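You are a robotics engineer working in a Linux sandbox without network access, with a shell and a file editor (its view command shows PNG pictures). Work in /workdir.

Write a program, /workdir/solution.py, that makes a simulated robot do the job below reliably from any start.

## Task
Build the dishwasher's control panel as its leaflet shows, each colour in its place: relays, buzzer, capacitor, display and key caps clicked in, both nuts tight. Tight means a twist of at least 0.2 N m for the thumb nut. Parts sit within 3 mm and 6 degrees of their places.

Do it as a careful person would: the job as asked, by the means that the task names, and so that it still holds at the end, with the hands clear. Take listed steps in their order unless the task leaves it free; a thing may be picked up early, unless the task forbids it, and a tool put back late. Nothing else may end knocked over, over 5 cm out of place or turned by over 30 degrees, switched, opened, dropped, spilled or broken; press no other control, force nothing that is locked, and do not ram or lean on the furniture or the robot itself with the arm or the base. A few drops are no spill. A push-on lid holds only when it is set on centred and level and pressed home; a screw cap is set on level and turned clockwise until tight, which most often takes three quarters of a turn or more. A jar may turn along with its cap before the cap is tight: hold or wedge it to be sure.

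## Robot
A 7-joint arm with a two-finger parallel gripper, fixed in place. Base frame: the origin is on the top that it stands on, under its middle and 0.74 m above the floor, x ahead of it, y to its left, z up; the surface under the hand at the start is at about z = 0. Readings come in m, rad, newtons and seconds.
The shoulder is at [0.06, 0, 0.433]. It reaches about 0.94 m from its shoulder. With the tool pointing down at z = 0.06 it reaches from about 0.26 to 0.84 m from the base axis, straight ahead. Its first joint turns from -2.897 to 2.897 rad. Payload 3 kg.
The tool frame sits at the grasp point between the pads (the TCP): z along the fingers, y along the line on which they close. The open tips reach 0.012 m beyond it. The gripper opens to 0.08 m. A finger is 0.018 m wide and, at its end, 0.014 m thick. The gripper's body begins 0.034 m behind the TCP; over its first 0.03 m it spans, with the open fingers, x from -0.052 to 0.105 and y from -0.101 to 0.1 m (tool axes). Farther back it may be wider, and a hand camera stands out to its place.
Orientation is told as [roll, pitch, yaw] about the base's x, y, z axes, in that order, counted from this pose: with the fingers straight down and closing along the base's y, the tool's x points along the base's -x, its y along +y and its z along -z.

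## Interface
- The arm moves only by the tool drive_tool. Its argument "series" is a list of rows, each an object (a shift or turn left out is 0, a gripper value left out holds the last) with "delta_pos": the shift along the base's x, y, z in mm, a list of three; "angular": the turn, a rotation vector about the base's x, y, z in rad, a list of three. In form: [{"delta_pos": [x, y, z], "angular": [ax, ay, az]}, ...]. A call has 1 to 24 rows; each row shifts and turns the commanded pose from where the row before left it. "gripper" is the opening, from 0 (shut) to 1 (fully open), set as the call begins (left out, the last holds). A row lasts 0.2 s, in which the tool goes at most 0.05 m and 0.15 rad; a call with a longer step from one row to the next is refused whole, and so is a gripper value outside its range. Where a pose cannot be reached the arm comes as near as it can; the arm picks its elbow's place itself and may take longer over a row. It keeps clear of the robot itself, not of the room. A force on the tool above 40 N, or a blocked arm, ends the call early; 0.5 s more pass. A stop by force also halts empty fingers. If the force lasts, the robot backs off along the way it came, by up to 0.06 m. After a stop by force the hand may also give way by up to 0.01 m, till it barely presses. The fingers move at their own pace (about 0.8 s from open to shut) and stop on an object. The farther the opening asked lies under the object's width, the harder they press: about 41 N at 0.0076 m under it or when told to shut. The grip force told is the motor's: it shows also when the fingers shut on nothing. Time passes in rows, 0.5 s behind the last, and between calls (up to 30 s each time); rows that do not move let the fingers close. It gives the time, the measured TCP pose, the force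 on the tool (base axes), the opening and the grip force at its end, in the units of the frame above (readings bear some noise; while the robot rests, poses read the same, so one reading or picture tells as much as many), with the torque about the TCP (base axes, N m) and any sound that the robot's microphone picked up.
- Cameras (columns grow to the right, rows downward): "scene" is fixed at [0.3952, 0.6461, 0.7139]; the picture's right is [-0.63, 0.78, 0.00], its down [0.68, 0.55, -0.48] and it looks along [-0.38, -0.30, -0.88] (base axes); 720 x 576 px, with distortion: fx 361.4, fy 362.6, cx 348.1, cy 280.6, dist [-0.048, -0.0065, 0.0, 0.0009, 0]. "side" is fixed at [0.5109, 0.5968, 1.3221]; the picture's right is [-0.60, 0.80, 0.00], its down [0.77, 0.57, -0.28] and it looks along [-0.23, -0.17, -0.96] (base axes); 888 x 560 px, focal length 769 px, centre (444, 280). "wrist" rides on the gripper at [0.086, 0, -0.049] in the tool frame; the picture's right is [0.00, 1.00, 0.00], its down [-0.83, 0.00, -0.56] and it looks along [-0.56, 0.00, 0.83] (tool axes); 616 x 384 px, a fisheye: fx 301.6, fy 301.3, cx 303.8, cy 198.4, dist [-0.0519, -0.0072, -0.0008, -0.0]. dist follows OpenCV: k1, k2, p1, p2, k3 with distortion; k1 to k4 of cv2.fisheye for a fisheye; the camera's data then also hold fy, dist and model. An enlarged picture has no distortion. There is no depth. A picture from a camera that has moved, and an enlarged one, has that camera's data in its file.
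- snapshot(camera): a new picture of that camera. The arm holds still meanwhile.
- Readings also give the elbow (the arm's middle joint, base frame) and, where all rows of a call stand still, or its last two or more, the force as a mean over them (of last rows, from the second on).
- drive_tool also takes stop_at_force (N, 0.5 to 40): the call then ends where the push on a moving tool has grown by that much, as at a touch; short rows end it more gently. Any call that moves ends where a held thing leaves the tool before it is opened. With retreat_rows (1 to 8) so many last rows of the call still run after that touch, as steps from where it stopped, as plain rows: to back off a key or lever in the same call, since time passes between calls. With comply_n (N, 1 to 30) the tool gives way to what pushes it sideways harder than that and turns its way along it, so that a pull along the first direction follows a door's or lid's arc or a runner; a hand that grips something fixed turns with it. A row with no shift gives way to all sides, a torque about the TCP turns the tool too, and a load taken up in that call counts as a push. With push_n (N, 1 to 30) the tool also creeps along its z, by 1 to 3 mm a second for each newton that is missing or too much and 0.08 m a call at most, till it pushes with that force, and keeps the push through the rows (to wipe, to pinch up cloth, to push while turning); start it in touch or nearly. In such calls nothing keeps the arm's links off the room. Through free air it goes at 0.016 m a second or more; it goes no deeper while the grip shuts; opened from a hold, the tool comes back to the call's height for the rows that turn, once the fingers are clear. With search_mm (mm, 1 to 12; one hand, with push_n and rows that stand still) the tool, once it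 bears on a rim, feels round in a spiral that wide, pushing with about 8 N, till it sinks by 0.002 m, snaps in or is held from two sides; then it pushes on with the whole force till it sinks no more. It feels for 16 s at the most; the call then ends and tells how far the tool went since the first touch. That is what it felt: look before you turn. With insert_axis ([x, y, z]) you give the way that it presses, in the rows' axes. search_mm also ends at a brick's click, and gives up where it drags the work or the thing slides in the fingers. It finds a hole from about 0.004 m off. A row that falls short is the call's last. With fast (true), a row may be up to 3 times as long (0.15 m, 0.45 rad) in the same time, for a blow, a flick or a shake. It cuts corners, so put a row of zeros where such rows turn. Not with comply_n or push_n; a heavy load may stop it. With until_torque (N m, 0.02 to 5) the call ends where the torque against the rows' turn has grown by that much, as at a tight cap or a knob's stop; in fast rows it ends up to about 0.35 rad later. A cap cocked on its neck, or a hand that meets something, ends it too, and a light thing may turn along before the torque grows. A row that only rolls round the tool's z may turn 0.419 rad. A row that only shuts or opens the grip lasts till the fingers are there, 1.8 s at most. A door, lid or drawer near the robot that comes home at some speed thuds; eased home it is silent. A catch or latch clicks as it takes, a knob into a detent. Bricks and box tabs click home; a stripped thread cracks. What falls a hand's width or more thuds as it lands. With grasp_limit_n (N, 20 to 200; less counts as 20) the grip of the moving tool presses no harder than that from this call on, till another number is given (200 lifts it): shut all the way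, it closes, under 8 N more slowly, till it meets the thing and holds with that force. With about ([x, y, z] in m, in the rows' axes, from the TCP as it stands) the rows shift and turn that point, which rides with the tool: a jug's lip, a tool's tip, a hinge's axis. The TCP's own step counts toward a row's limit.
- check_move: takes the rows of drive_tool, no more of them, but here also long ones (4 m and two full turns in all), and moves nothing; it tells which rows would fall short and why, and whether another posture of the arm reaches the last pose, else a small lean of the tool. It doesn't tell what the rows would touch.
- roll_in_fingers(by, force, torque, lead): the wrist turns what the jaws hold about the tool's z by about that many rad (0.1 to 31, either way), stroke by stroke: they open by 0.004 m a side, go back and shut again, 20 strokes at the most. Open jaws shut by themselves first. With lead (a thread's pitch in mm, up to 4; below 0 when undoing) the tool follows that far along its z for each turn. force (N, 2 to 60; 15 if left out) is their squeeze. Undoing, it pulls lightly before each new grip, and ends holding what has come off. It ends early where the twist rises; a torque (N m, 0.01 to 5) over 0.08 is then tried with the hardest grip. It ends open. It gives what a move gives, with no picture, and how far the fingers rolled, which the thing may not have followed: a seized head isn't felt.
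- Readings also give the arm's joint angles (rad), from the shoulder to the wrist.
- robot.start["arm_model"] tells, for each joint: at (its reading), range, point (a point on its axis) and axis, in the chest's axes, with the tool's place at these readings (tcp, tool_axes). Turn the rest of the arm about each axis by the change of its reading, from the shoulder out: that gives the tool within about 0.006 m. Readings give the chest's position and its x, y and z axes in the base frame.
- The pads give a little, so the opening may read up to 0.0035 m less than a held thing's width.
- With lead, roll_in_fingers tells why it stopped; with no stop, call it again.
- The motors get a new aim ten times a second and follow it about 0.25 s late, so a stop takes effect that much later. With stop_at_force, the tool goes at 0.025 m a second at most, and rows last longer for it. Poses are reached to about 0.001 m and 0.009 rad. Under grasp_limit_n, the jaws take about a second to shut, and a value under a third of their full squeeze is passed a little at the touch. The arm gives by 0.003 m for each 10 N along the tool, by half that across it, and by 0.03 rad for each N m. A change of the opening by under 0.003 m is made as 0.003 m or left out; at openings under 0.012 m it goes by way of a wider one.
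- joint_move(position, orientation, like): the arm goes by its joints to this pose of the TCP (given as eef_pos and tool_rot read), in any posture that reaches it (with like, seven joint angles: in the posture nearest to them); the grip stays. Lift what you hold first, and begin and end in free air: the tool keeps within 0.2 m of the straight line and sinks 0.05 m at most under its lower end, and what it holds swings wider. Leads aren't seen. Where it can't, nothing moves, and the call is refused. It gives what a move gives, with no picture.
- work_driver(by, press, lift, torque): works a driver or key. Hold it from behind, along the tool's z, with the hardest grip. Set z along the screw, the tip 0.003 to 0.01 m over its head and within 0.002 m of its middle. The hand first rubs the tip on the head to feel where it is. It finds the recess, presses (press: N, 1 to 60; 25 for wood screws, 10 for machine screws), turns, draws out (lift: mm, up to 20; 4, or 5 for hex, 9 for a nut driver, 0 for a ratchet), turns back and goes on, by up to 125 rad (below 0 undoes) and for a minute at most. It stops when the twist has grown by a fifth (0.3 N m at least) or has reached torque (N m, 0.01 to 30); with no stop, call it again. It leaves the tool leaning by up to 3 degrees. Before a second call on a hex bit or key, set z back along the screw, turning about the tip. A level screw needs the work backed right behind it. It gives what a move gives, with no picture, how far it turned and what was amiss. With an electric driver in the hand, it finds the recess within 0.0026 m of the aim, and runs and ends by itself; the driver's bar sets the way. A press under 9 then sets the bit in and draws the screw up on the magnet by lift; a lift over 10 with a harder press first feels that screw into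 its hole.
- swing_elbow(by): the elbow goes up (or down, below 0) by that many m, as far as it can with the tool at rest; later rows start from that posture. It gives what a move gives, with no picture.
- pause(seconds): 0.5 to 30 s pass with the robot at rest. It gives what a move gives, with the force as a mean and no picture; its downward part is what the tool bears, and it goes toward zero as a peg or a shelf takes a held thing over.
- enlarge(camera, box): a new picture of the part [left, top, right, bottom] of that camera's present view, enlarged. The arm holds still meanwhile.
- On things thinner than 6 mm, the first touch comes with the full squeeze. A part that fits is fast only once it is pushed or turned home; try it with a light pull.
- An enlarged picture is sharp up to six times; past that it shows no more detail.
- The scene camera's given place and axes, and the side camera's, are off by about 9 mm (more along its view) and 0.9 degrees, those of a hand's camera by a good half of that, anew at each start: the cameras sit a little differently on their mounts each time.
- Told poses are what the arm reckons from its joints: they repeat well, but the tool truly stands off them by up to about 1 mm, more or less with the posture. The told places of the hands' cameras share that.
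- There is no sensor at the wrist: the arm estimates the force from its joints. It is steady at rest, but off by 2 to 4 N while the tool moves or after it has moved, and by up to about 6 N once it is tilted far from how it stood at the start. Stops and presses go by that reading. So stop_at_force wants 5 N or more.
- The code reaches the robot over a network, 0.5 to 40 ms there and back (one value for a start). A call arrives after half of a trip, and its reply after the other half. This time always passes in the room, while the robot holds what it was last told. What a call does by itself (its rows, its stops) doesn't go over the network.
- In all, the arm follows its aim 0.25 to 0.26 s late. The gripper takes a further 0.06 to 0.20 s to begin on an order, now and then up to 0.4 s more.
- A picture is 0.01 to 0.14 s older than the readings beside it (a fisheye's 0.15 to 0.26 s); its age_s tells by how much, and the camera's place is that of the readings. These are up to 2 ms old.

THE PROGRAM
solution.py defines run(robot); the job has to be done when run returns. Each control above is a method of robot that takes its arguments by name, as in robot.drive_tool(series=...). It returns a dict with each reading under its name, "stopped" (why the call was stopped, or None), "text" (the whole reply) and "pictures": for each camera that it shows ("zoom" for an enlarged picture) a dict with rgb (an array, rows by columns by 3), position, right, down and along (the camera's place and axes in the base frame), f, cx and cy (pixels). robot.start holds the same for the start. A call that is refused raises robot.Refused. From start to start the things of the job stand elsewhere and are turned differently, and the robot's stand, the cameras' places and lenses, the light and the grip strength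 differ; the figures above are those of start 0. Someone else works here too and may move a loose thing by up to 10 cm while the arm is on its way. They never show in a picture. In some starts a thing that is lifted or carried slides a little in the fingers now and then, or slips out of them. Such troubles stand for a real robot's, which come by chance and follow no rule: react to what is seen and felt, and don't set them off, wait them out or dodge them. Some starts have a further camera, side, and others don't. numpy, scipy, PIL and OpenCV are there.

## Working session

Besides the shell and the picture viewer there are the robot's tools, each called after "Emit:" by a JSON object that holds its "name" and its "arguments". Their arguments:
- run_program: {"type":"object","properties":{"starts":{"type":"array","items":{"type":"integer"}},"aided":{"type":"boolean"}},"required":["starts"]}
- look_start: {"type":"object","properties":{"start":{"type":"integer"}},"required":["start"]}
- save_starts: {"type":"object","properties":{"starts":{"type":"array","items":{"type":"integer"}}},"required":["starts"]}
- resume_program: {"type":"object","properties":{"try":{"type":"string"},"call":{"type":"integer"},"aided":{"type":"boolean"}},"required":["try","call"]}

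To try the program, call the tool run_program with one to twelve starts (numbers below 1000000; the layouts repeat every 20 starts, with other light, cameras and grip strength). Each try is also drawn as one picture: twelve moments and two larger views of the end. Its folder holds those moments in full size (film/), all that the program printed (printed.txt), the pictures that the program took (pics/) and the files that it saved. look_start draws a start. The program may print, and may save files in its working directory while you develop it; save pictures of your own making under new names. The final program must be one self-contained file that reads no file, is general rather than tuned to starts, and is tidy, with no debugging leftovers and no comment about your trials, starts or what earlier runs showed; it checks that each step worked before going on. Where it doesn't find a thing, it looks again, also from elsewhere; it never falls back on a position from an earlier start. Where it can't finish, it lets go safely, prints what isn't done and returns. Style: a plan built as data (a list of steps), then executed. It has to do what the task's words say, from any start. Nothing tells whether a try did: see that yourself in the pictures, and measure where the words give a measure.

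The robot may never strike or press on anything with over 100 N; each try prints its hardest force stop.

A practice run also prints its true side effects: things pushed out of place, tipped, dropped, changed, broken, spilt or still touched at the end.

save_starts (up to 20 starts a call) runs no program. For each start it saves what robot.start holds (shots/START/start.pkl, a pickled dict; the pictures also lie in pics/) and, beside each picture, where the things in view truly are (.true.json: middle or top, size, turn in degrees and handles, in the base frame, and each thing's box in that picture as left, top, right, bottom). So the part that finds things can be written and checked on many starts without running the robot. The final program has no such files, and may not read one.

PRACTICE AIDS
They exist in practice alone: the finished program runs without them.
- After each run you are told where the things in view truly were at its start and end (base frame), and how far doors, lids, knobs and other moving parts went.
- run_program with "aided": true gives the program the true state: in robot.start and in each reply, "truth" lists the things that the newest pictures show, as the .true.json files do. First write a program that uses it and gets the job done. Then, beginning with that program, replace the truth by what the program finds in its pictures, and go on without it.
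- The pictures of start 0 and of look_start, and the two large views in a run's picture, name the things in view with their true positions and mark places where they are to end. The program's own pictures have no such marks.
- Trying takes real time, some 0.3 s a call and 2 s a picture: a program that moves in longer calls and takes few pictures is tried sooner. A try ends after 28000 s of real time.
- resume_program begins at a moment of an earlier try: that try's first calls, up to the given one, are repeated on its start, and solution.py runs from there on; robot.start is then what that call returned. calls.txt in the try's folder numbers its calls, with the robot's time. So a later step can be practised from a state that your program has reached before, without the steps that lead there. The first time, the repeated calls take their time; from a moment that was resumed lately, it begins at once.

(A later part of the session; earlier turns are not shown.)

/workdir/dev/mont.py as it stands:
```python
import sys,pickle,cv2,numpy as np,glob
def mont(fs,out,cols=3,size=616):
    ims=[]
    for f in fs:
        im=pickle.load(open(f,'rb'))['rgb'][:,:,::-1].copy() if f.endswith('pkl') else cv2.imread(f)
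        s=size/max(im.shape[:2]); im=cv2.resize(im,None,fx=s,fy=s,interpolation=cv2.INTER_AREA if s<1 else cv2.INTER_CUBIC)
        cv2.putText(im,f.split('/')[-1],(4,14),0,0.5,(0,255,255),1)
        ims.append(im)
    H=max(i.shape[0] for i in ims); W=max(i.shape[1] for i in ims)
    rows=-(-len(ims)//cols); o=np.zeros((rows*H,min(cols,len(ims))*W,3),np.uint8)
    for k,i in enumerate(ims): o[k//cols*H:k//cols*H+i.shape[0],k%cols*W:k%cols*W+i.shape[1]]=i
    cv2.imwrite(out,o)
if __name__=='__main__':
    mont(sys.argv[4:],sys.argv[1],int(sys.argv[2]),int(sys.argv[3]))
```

Emit:
{"name": "run_program", "arguments": {"starts": [19]}}

```text
start 19: the program ran to its end; ended at 169 s after 76 calls; force stops 6, the hardest at 66 N; side effects: none; picture: runs/015_start19/film.png
truly, at the start (base frame, m): circuit board middle [0.146, 0.817, 0.012], turned -179.0 degrees; panel fascia middle [0.37, -0.05, 0.021], turned -175.0 degrees; black relay middle [0.059, 0.551, 0.011], turned -61.0 degrees; blue relay middle [0.28, 0.589, 0.011], turned 58.0 degrees; orange relay middle [0.116, 0.577, 0.011], turned 120.0 degrees; display module middle [0.304, 0.451, 0.012], turned 90.0 degrees; round buzzer middle [0.245, 0.382, 0.008], turned 121.0 degrees; brown capacitor middle [0.25, 0.479, 0.007], turned 110.0 degrees; red key cap middle [0.236, 0.072, 0.008], turned -48.0 degrees; white key cap middle [0.241, 0.284, 0.008], turned -41.0 degrees; yellow key cap middle [0.302, 0.376, 0.008], turned 114.0 degrees; purple key cap middle [0.329, 0.129, 0.008], turned -137.0 degrees; green key cap middle [0.328, 0.322, 0.008], turned 4.0 degrees; thumb nut middle [0.329, 0.202, 0.008], turned -153.0 degrees; thumb nut middle [0.258, 0.2, 0.008], turned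 66.0 degrees; panel leaflet middle [0.472, 0.35, 0.133], turned -90.0 degrees
truly, at the end (base frame, m): circuit board middle [0.146, 0.817, 0.012], turned -179.0 degrees; panel fascia middle [0.425, -0.088, 0.018], turned 157.0 degrees; black relay middle [0.059, 0.551, 0.011], turned -61.0 degrees; blue relay middle [0.288, 0.6, 0.011], turned 48.0 degrees; orange relay middle [0.116, 0.577, 0.011], turned 120.0 degrees; display module middle [0.304, 0.451, 0.012], turned 90.0 degrees; round buzzer middle [0.245, 0.382, 0.008], turned 121.0 degrees; brown capacitor middle [0.25, 0.479, 0.007], turned 110.0 degrees; red key cap middle [0.236, 0.072, 0.008], turned -48.0 degrees; white key cap middle [0.241, 0.284, 0.008], turned -41.0 degrees; yellow key cap middle [0.302, 0.376, 0.008], turned 114.0 degrees; purple key cap middle [0.329, 0.129, 0.008], turned -137.0 degrees; green key cap middle [0.328, 0.322, 0.008], turned 4.0 degrees; thumb nut middle [0.329, 0.202, 0.008], turned -161.0 degrees; thumb nut middle [0.258, 0.2, 0.008], turned 66.0 degrees; chipped impeller middle [0.103, -0.2, 0.011], turned -90.0 degrees
0.0156 [ 0.372 -0.066  0.042]
0.0 
0.0281 [0.28  0.59  0.018]
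0.0281 
0.0264 [0.329 0.202 0.016]
0.0258 
palm over plate [ 0.069 -0.201  0.099] [-2.084  0.393  0.202  2.831 -2.339  0.106  0.443] every row is in reach
palm end [ 0.   -0.27  0.05] [-1.972  0.63  -0.016  2.499 -2.463 -0.016  0.48 ] every row is in reach
black box [-0.001 -0.22   0.039] [-2.197  0.646  0.119  2.609 -2.587  0.133 -1.082] every row is in reach
link0 [0.26  0.02  0.181] [-2.028 -0.187  1.888  2.862 -2.452 -0.284 -0.806] would fall short: row 9, 10, 11, 12, 13, 14, 15, 16, 17, 18, 19, 20, 21, 22, 23, 24 (row 9: the arm would meet the robot's body; short by 0.004 m and 
link0 palm [0.281 0.    0.141] [-2.861 -0.23   2.522  2.911 -1.904 -0.133  0.012] would fall short: row 4 (row 4: joint 1 at its end (1 is at the shoulder); short by 0.003 m and 0.0 rad; no clear posture reaches the last pose from h
```

```bash
cd /workdir; ls runs/015_start19/pics/*.png | tr '\n' ' '; python3 dev/mont.py pics/m1.png 3 560 $(ls runs/015_start19/pics/*.png | grep -v 000_)
```

```text
runs/015_start19/pics/000_scene.png runs/015_start19/pics/000_side.png runs/015_start19/pics/000_wrist.png runs/015_start19/pics/011_wrist.png runs/015_start19/pics/016_zoom.png runs/015_start19/pics/033_wrist.png runs/015_start19/pics/039_zoom.png runs/015_start19/pics/055_wrist.png runs/015_start19/pics/060_zoom.png 
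```

View /workdir/pics/m1.png

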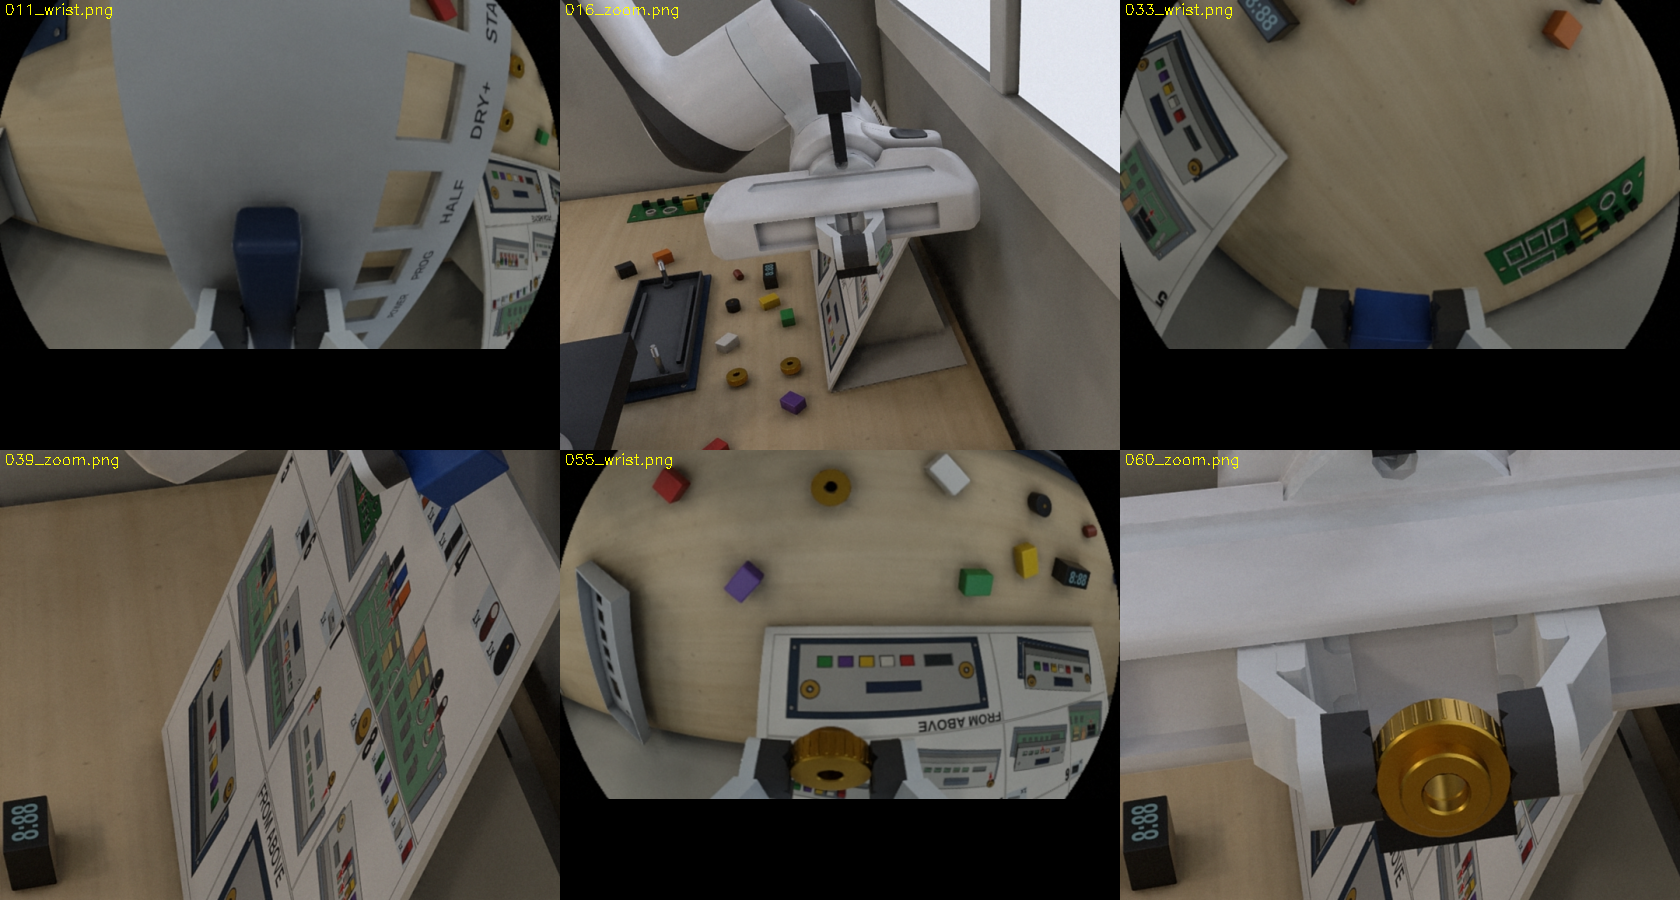

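View /workdir/runs/015_start19/film.png

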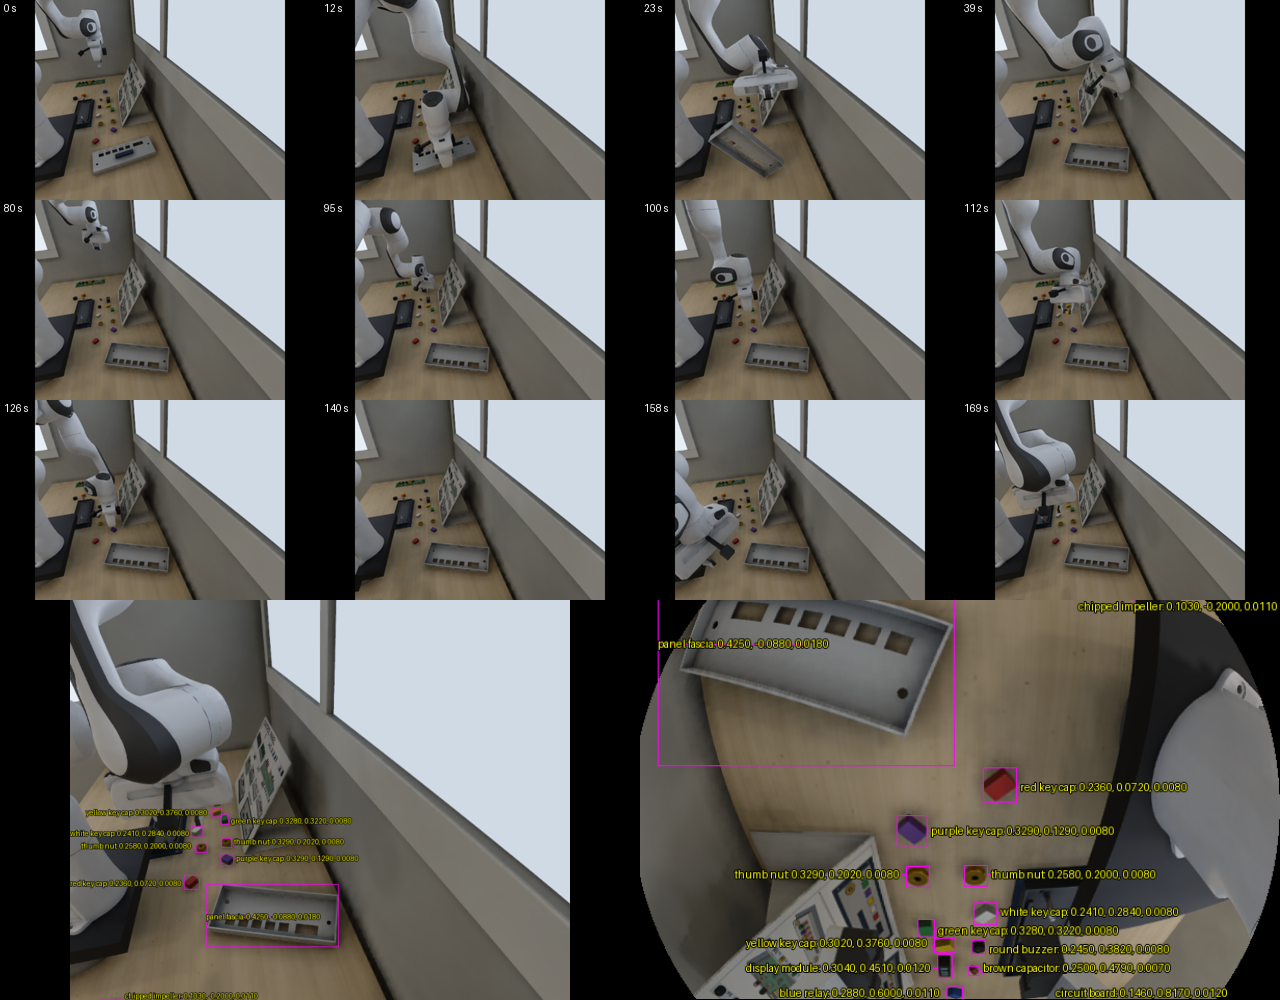

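```bash
cd /workdir && cat src/a_geom.py src/b_kin.py src/c_route.py
```

```text
"""Builds the dishwasher's control panel with the hand camera as the only eye.

The job is the list PLAN. Each step finds its part, plans grips and arm postures against a box
model of the table, does the work by feel and checks the result before the next step begins.
"""
import itertools
from dataclasses import dataclass, field

import cv2
import numpy as np
from scipy.ndimage import gaussian_filter
from scipy.spatial.transform import Rotation

MM = 0.001
DEG = np.pi / 180
X, Y, Z = 0, 1, 2


class Trouble(Exception):
    """An attempt went wrong in a way that another attempt may get round."""


# ---------------------------------------------------------------- poses and boxes

def shift(x=0.0, y=0.0, z=0.0):
    x, y, z = np.broadcast_arrays(x, y, z)
    pose = np.zeros(x.shape + (4, 4)) + np.eye(4)
    pose[..., 0, 3], pose[..., 1, 3], pose[..., 2, 3] = x, y, z
    return pose


def turn(axis, angle):
    pose = np.zeros(np.shape(angle) + (4, 4)) + np.eye(4)
    i, j = (axis + 1) % 3, (axis + 2) % 3
    pose[..., i, i] = pose[..., j, j] = np.cos(angle)
    pose[..., j, i], pose[..., i, j] = np.sin(angle), -np.sin(angle)
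    return pose


def nudge(six):
    """The pose made of a shift and a rotation vector."""
    pose = np.eye(4)
    pose[:3, 3], pose[:3, :3] = six[:3], cv2.Rodrigues(np.array(six[3:], float))[0]
    return pose


def between(a, b):
    """Shift and rotation vector, in base axes, that lead from pose a to pose b."""
    return b[:3, 3] - a[:3, 3], Rotation.from_matrix(b[:3, :3] @ a[:3, :3].T).as_rotvec()


def blend(a, b, shares):
    step, spin = between(a, b)
    poses = shift(*(a[:3, 3] + np.outer(shares, step)).T)
    poses[:, :3, :3] = Rotation.from_rotvec(np.outer(shares, spin)).as_matrix() @ a[:3, :3]
    return poses


def carry(pose, points):
    return points @ np.swapaxes(pose[..., :3, :3], -1, -2) + pose[..., None, :3, 3]


def heading(pose, axis=X):
    return np.arctan2(pose[..., 1, axis], pose[..., 0, axis])


def wrap(angle, period=2 * np.pi):
    return (angle + period / 2) % period - period / 2


def norm(vectors):
    return np.linalg.norm(vectors, axis=-1)


inverse = np.linalg.inv
DOWN = turn(Y, np.pi)
CORNERS = np.array(list(itertools.product((-1.0, 1.0), repeat=3)))


@dataclass
class Boxes:
    poses: np.ndarray
    halves: np.ndarray

    @staticmethod
    def spanning(*spans):
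        """Boxes from (x0, x1, y0, y1, z0, z1) in mm."""
        spans = np.reshape(spans, (-1, 3, 2)) * MM
        return Boxes(shift(*spans.mean(2).T), abs(spans[..., 1] - spans[..., 0]) / 2)

    def __add__(self, other):
        return Boxes(np.concatenate([self.poses, other.poses]), np.concatenate([self.halves, other.halves]))

    def __getitem__(self, which):
        return Boxes(self.poses[which], self.halves[which])

    def at(self, pose):
        return Boxes(pose @ self.poses, self.halves)

    def corners(self):
        return carry(self.poses, CORNERS * self.halves[:, None])

    def distance(self, points):
        """Signed distance from each point to each box."""
        local = np.einsum('...bi,bij->...bj', points[..., None, :] - self.poses[:, :3, 3], self.poses[:, :3, :3])
        out = abs(local) - self.halves
        return norm(np.maximum(out, 0)) + np.minimum(out.max(-1), 0)

    def hide(self, points, eye, skin=0.6 * MM):
        """Which of the points cannot be seen from the eye."""
        rotations = self.poses[:, :3, :3]
        start = np.einsum('nbi,bij->nbj', points[:, None] - self.poses[:, :3, 3], rotations)
        way = np.einsum('ni,bij->nbj', eye - points, rotations) + 1e-12
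        low, high = (skin - self.halves - start) / way, (self.halves - skin - start) / way
        enter, leave = np.minimum(low, high).max(2), np.maximum(low, high).min(2)
        return ((leave > enter) & (leave > 0) & (enter < 1)).any(1)

    def clearance(self, poses, others, enough=0.03):
        """For each pose of these boxes the least gap to the others, by separating axes."""
        placed = poses[:, None] @ self.poses
        gaps = np.full(len(poses), enough)
        near = others.distance(placed[..., :3, 3]) < norm(self.halves)[:, None] + enough
        n, a, b = np.nonzero(near)
        back = np.swapaxes(placed[n, a, :3, :3], 1, 2)
        r = back @ others.poses[b, :3, :3]
        t = np.einsum('nij,nj->ni', back, others.poses[b, :3, 3] - placed[n, a, :3, 3])
        ha, hb, s = self.halves[a], others.halves[b], abs(r)
        u, v = [1, 2, 0], [2, 0, 1]
        edges = (abs(t[:, v, None] * r[:, u] - t[:, u, None] * r[:, v]) - ha[:, u, None] * s[:, v]
                 - ha[:, v, None] * s[:, u] - hb[:, None, u] * s[:, :, v] - hb[:, None, v] * s[:, :, u])
        length = np.sqrt(np.maximum(1 - r ** 2, 1e-6))
        gap = np.max([(abs(t) - ha - np.einsum('nij,nj->ni', s, hb)).max(1),
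                      (abs(np.einsum('ni,nij->nj', t, r)) - hb - np.einsum('ni,nij->nj', ha, s)).max(1),
                      np.where(length > 0.01, edges / length, -1).max((1, 2))], 0)
        np.minimum.at(gaps, n, gap)
        return gaps


NOTHING = Boxes.spanning()


# ---------------------------------------------------------------- the robot's body

SHOULDER = np.array([0.06, 0.0, 0.433])
UPPER_ARM = np.array([0.0825, 0.0, 0.316])
FOREARM = np.array([-0.0825, 0.0, 0.384])
WRIST = np.array([-0.088, 0.0, 0.207])
JOINT_RANGE = np.array([[-2.862, 2.862], [-1.727, 1.727], [-2.862, 2.862], [0.105, 3.036],
                        [-2.862, 2.862], [-0.575, 3.124], [-3.647, 2.076]])


def link_poses(q):
    """Poses of the upper arm, the forearm, the wrist and the tool at the joint angles q."""
    q = np.moveaxis(q, -1, 0)
    upper = shift(*SHOULDER) @ turn(Z, q[0]) @ turn(Y, q[1]) @ turn(Z, q[2])
    fore = upper @ shift(*UPPER_ARM) @ turn(Y, q[3]) @ shift(*FOREARM) @ turn(Z, q[4])
    wrist = fore @ turn(Y, q[5])
    return upper, fore, wrist, wrist @ shift(*WRIST) @ turn(Z, q[6])


def tool_pose(q):
    return link_poses(q)[3]


def joint_room(q):
    return np.minimum(q - JOINT_RANGE[:, 0], JOINT_RANGE[:, 1] - q)


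def postures_for(tool, spacing=4 * DEG):
    """All sets of joint angles that put the tool at this pose, sampled along the last joint."""
    q7 = np.arange(*JOINT_RANGE[6], spacing)
    wrist = tool @ turn(Z, -q7) @ shift(*-WRIST)
    span = wrist[:, :3, 3] - SHOULDER
    a, b = norm(UPPER_ARM), norm(FOREARM)
    bend = (norm(span) ** 2 - a * a - b * b) / (2 * a * b)
    q4 = (np.arctan2(UPPER_ARM[X], UPPER_ARM[Z]) - np.arctan2(FOREARM[X], FOREARM[Z])
          + np.arccos(bend.clip(-1, 1)))
    u = turn(Y, -q4)[:, :3, :3] @ UPPER_ARM + FOREARM
    w = np.einsum('nij,ni->nj', wrist[:, :3, :3], span)
    sine = -w[:, Y] / (u[:, X] + 1e-12)
    good = (abs(bend) < 1) & (abs(sine) < 1)
    q7, wrist, q4, u, w, first = (v[good] for v in (q7, wrist, q4, u, w, np.arcsin(sine.clip(-1, 1))))
    found = []
    for q5 in (first, wrap(np.pi - first)):
        q6 = wrap(np.arctan2(u[:, X] * np.cos(q5), u[:, Z]) - np.arctan2(w[:, X], w[:, Z]))
        r = wrist @ turn(Y, -q6) @ turn(Z, -q5) @ turn(Y, -q4)
        for s in (1, -1):
            found.append(np.c_[np.arctan2(s * r[:, 1, 2], s * r[:, 0, 2]), s * np.arccos(r[:, 2, 2].clip(-1, 1)),
                               np.arctan2(s * r[:, 2, 1], -s * r[:, 2, 0]), q4, q5, q6, q7])
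    found = np.concatenate(found)
    return found[joint_room(found).min(1) > 0]


def column(x, y, radius, z0, z1):
    """An upright cylinder as four crossed boxes; sizes in mm."""
    slat = Boxes.spanning((-radius, radius, -0.42 * radius, 0.42 * radius, z0, z1))
    return sum((slat.at(shift(x * MM, y * MM) @ turn(Z, k * np.pi / 4)) for k in range(4)), NOTHING)


STAND = (Boxes.spanning((-200, 146, -129, 213, 73, 100), (-95, 80, -95, 95, 100, 125), (-95, 60, -60, 60, 100, 200))
         + column(0, 0, 110, 0, 73) + column(60, 0, 71, 100, 200) + column(60, 0, 60, 200, 380)
         + column(-164, 169, 32, 100, 1200))
ARM_BALLS = [np.array(balls) * MM for balls in (
    [(0, 0, 150, 58), (10, 0, 220, 60), (60, 50, 290, 60), (82, 60, 316, 60), (82, -60, 316, 60)],
    [(0, -30, -340, 60), (0, 0, -280, 60), (0, 0, -220, 58), (0, 55, -180, 42), (0, 85, -130, 30),
     (0, 90, -80, 32), (0, 75, 0, 55)],
    [(0, 0, 0, 55), (-88, 0, -42, 48), (-88, 0, 10, 50), (-88, 0, 60, 48)])]
HUB_BALLS = np.array([(0, 70, 0, 60), (0, -70, 0, 60), (0, 0, 0, 58), (0, -30, -70, 58)]) * MM
PALM = (Boxes.spanning((-21, 21, -102, 102, -42, -34), (-26, 26, -102, 102, -60, -42), (-32, 32, -103, 103, -112, -60),
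                       (-52, -21, -19, 19, -84, -42), (26, 90, -12, 12, -98, -62), (-80, -40, -25, 25, -140, -110))
        + Boxes.spanning((-15, 15, -21, 21, -15, 16)).at(shift(0.0977, 0, -0.0645) @ turn(Y, -0.597)))
TIP = 12 * MM


def hand(opening):
    half = opening / 2 / MM
    finger = Boxes.spanning((-9, 9, half, half + 14, -8, 12), (-10, 10, half + 2, half + 20, -20, -8),
                            (-10.5, 10.5, half + 4, half + 26, -34, -20))
    return finger + finger.at(turn(Z, np.pi)) + PALM


def arm_clearance(q, obstacles):
    """For each posture the least gap between the arm's links and the obstacles or the shoulder."""
    centres = np.concatenate([carry(pose, balls[:, :3]) for pose, balls in zip(link_poses(q), ARM_BALLS)], 1)
    radii = np.concatenate(ARM_BALLS)[:, 3]
    hub = carry(shift(*SHOULDER) @ turn(Z, q[:, 0]), HUB_BALLS[:, :3])
    to_hub = norm(centres[:, -8:, None] - hub[:, None]) - radii[-8:, None] - HUB_BALLS[:, 3]
    return np.minimum((obstacles.distance(centres).min(2) - radii).min(1), to_hub.min((1, 2)))


# ---------------------------------------------------------------- postures and routes

JOINT_WEIGHTS = np.array([1.0, 1.0, 1.0, 1.0, 0.7, 0.6, 0.3])
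LINK_GAP = 4 * MM


def posture_costs(q, obstacles, near):
    """Low for postures with the elbow up, room in each joint and air round the links."""
    upper = link_poses(q)[0]
    elbow = carry(upper, UPPER_ARM[None])[:, 0] - SHOULDER
    gap = arm_clearance(q, obstacles[obstacles.corners()[..., Z].max(1) > 0.07] + TABLE)
    cost = ((np.maximum(1 - joint_room(q) / 0.25, 0) ** 2).sum(1) * 3 + 4 * abs(upper[:, Z, Y]) ** 2
            + 3 * np.maximum(1 - gap / 0.04, 0) ** 2 + 4 * np.maximum(0.15 - elbow[:, Z], 0)
            + 0.25 * norm((q - near) * JOINT_WEIGHTS) + 0.3 * abs(q[:, 2]))
    return np.where((gap > LINK_GAP) & (joint_room(q).min(1) > 0.025), cost, np.inf)


def follow(q, tool):
    """The posture that the arm comes to when its tool goes straight from posture q to this pose."""
    start = tool_pose(q)
    way, spin = between(start, tool)
    count = int(max(norm(way) / 0.03, norm(spin) / 0.2)) + 1
    for goal in [*blend(start, tool, np.arange(1, count + 1) / count), tool, tool]:
        poses = tool_pose(np.vstack([q, q + 1e-5 * np.eye(7)]))
        spins = poses[1:, :3, :3] @ poses[0, :3, :3].T
        jacobian = np.c_[poses[1:, :3, 3] - poses[0, :3, 3], spins[:, [2, 0, 1], [1, 2, 0]]].T / 1e-5
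        weights = np.clip(joint_room(q) / 0.2, 0.1, 1)
        q = q + weights * np.linalg.lstsq(jacobian * weights, np.concatenate(between(poses[0], goal)), 1e-3)[0]
    reached = norm(np.concatenate(between(tool_pose(q), tool))) < 5e-4
    return q if reached and joint_room(q).min() > 0.015 else None


def best_posture(poses, obstacles, near):
    """Cost and postures for a run of tool poses that the arm can go through, or None."""
    q = postures_for(poses[0])
    if not len(q):
        return None
    costs = posture_costs(q, obstacles, near)
    for _ in range(3):
        k = np.argmin(costs)
        if np.isinf(costs[k]):
            break
        run = [q[k]]
        while run[-1] is not None and len(run) < len(poses):
            run.append(follow(run[-1], poses[len(run)]))
        if run[-1] is not None:
            cost = posture_costs(np.array(run), obstacles, near).max()
            if np.isfinite(cost):
                return cost, run
        costs[norm(q - q[k]) < 0.7] = np.inf
    return None


def route(start, goal, body, obstacles, margin=0.015):
    """Postures to go through, so that the links and the body on the tool keep clear."""
    obstacles = obstacles + TABLE
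    ends = body.clearance(tool_pose(np.array([start, goal])), obstacles)
    link_ends = arm_clearance(np.array([start, goal]), obstacles)

    def free(a, b):
        q = np.linspace(a, b, int(norm((b - a) * JOINT_WEIGHTS) / 0.025) + 3)
        away = np.array([norm((q - end) * JOINT_WEIGHTS) for end in (start, goal)])
        wanted = np.minimum((ends[:, None] - 1.5 * MM + 0.03 * away).min(0), margin)
        return ((body.clearance(tool_pose(q), obstacles) >= wanted).all()
                and arm_clearance(q[::2], obstacles).min() >= min(link_ends.min() - 2 * MM, margin))

    def raised(q, rise, outward):
        tool = tool_pose(q)
        way = (tool[:2, 3] - SHOULDER[:2]) / norm(tool[:2, 3] - SHOULDER[:2])
        lifted = follow(q, shift(*way * outward, rise) @ tool)
        return [lifted] if lifted is not None and free(q, lifted) else []

    if free(start, goal):
        return [goal]
    firsts, lasts = [start], [goal]
    for rise, outward in ((0.04, 0), (0.04, 0.05), (0.1, 0), (0.1, 0.08), (0, -0.06), (0.1, -0.08), (0.18, 0.03)):
        firsts += raised(start, rise, outward)
        lasts += raised(goal, rise, outward)
    pairs = sorted(itertools.product(firsts, lasts), key=lambda p: norm(p[0] - start) + norm(p[1] - goal))
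    chance = np.random.default_rng(0)
    for attempt in range(300):
        a, b = pairs[attempt % len(pairs)]
        middle = (a + b) / 2 + chance.normal(size=7) * (0.1 + attempt / 300) * (attempt >= len(pairs))
        if joint_room(middle).min() > 0.05 and free(a, middle) and free(middle, b):
            stops = [a, b] if attempt < len(pairs) else [a, middle, b]
            return [q for q in stops if q is not start and q is not goal] + [goal]
    return None


TABLE = Boxes.spanning((-2000, 2000, -2000, 2000, -100, 0))
```

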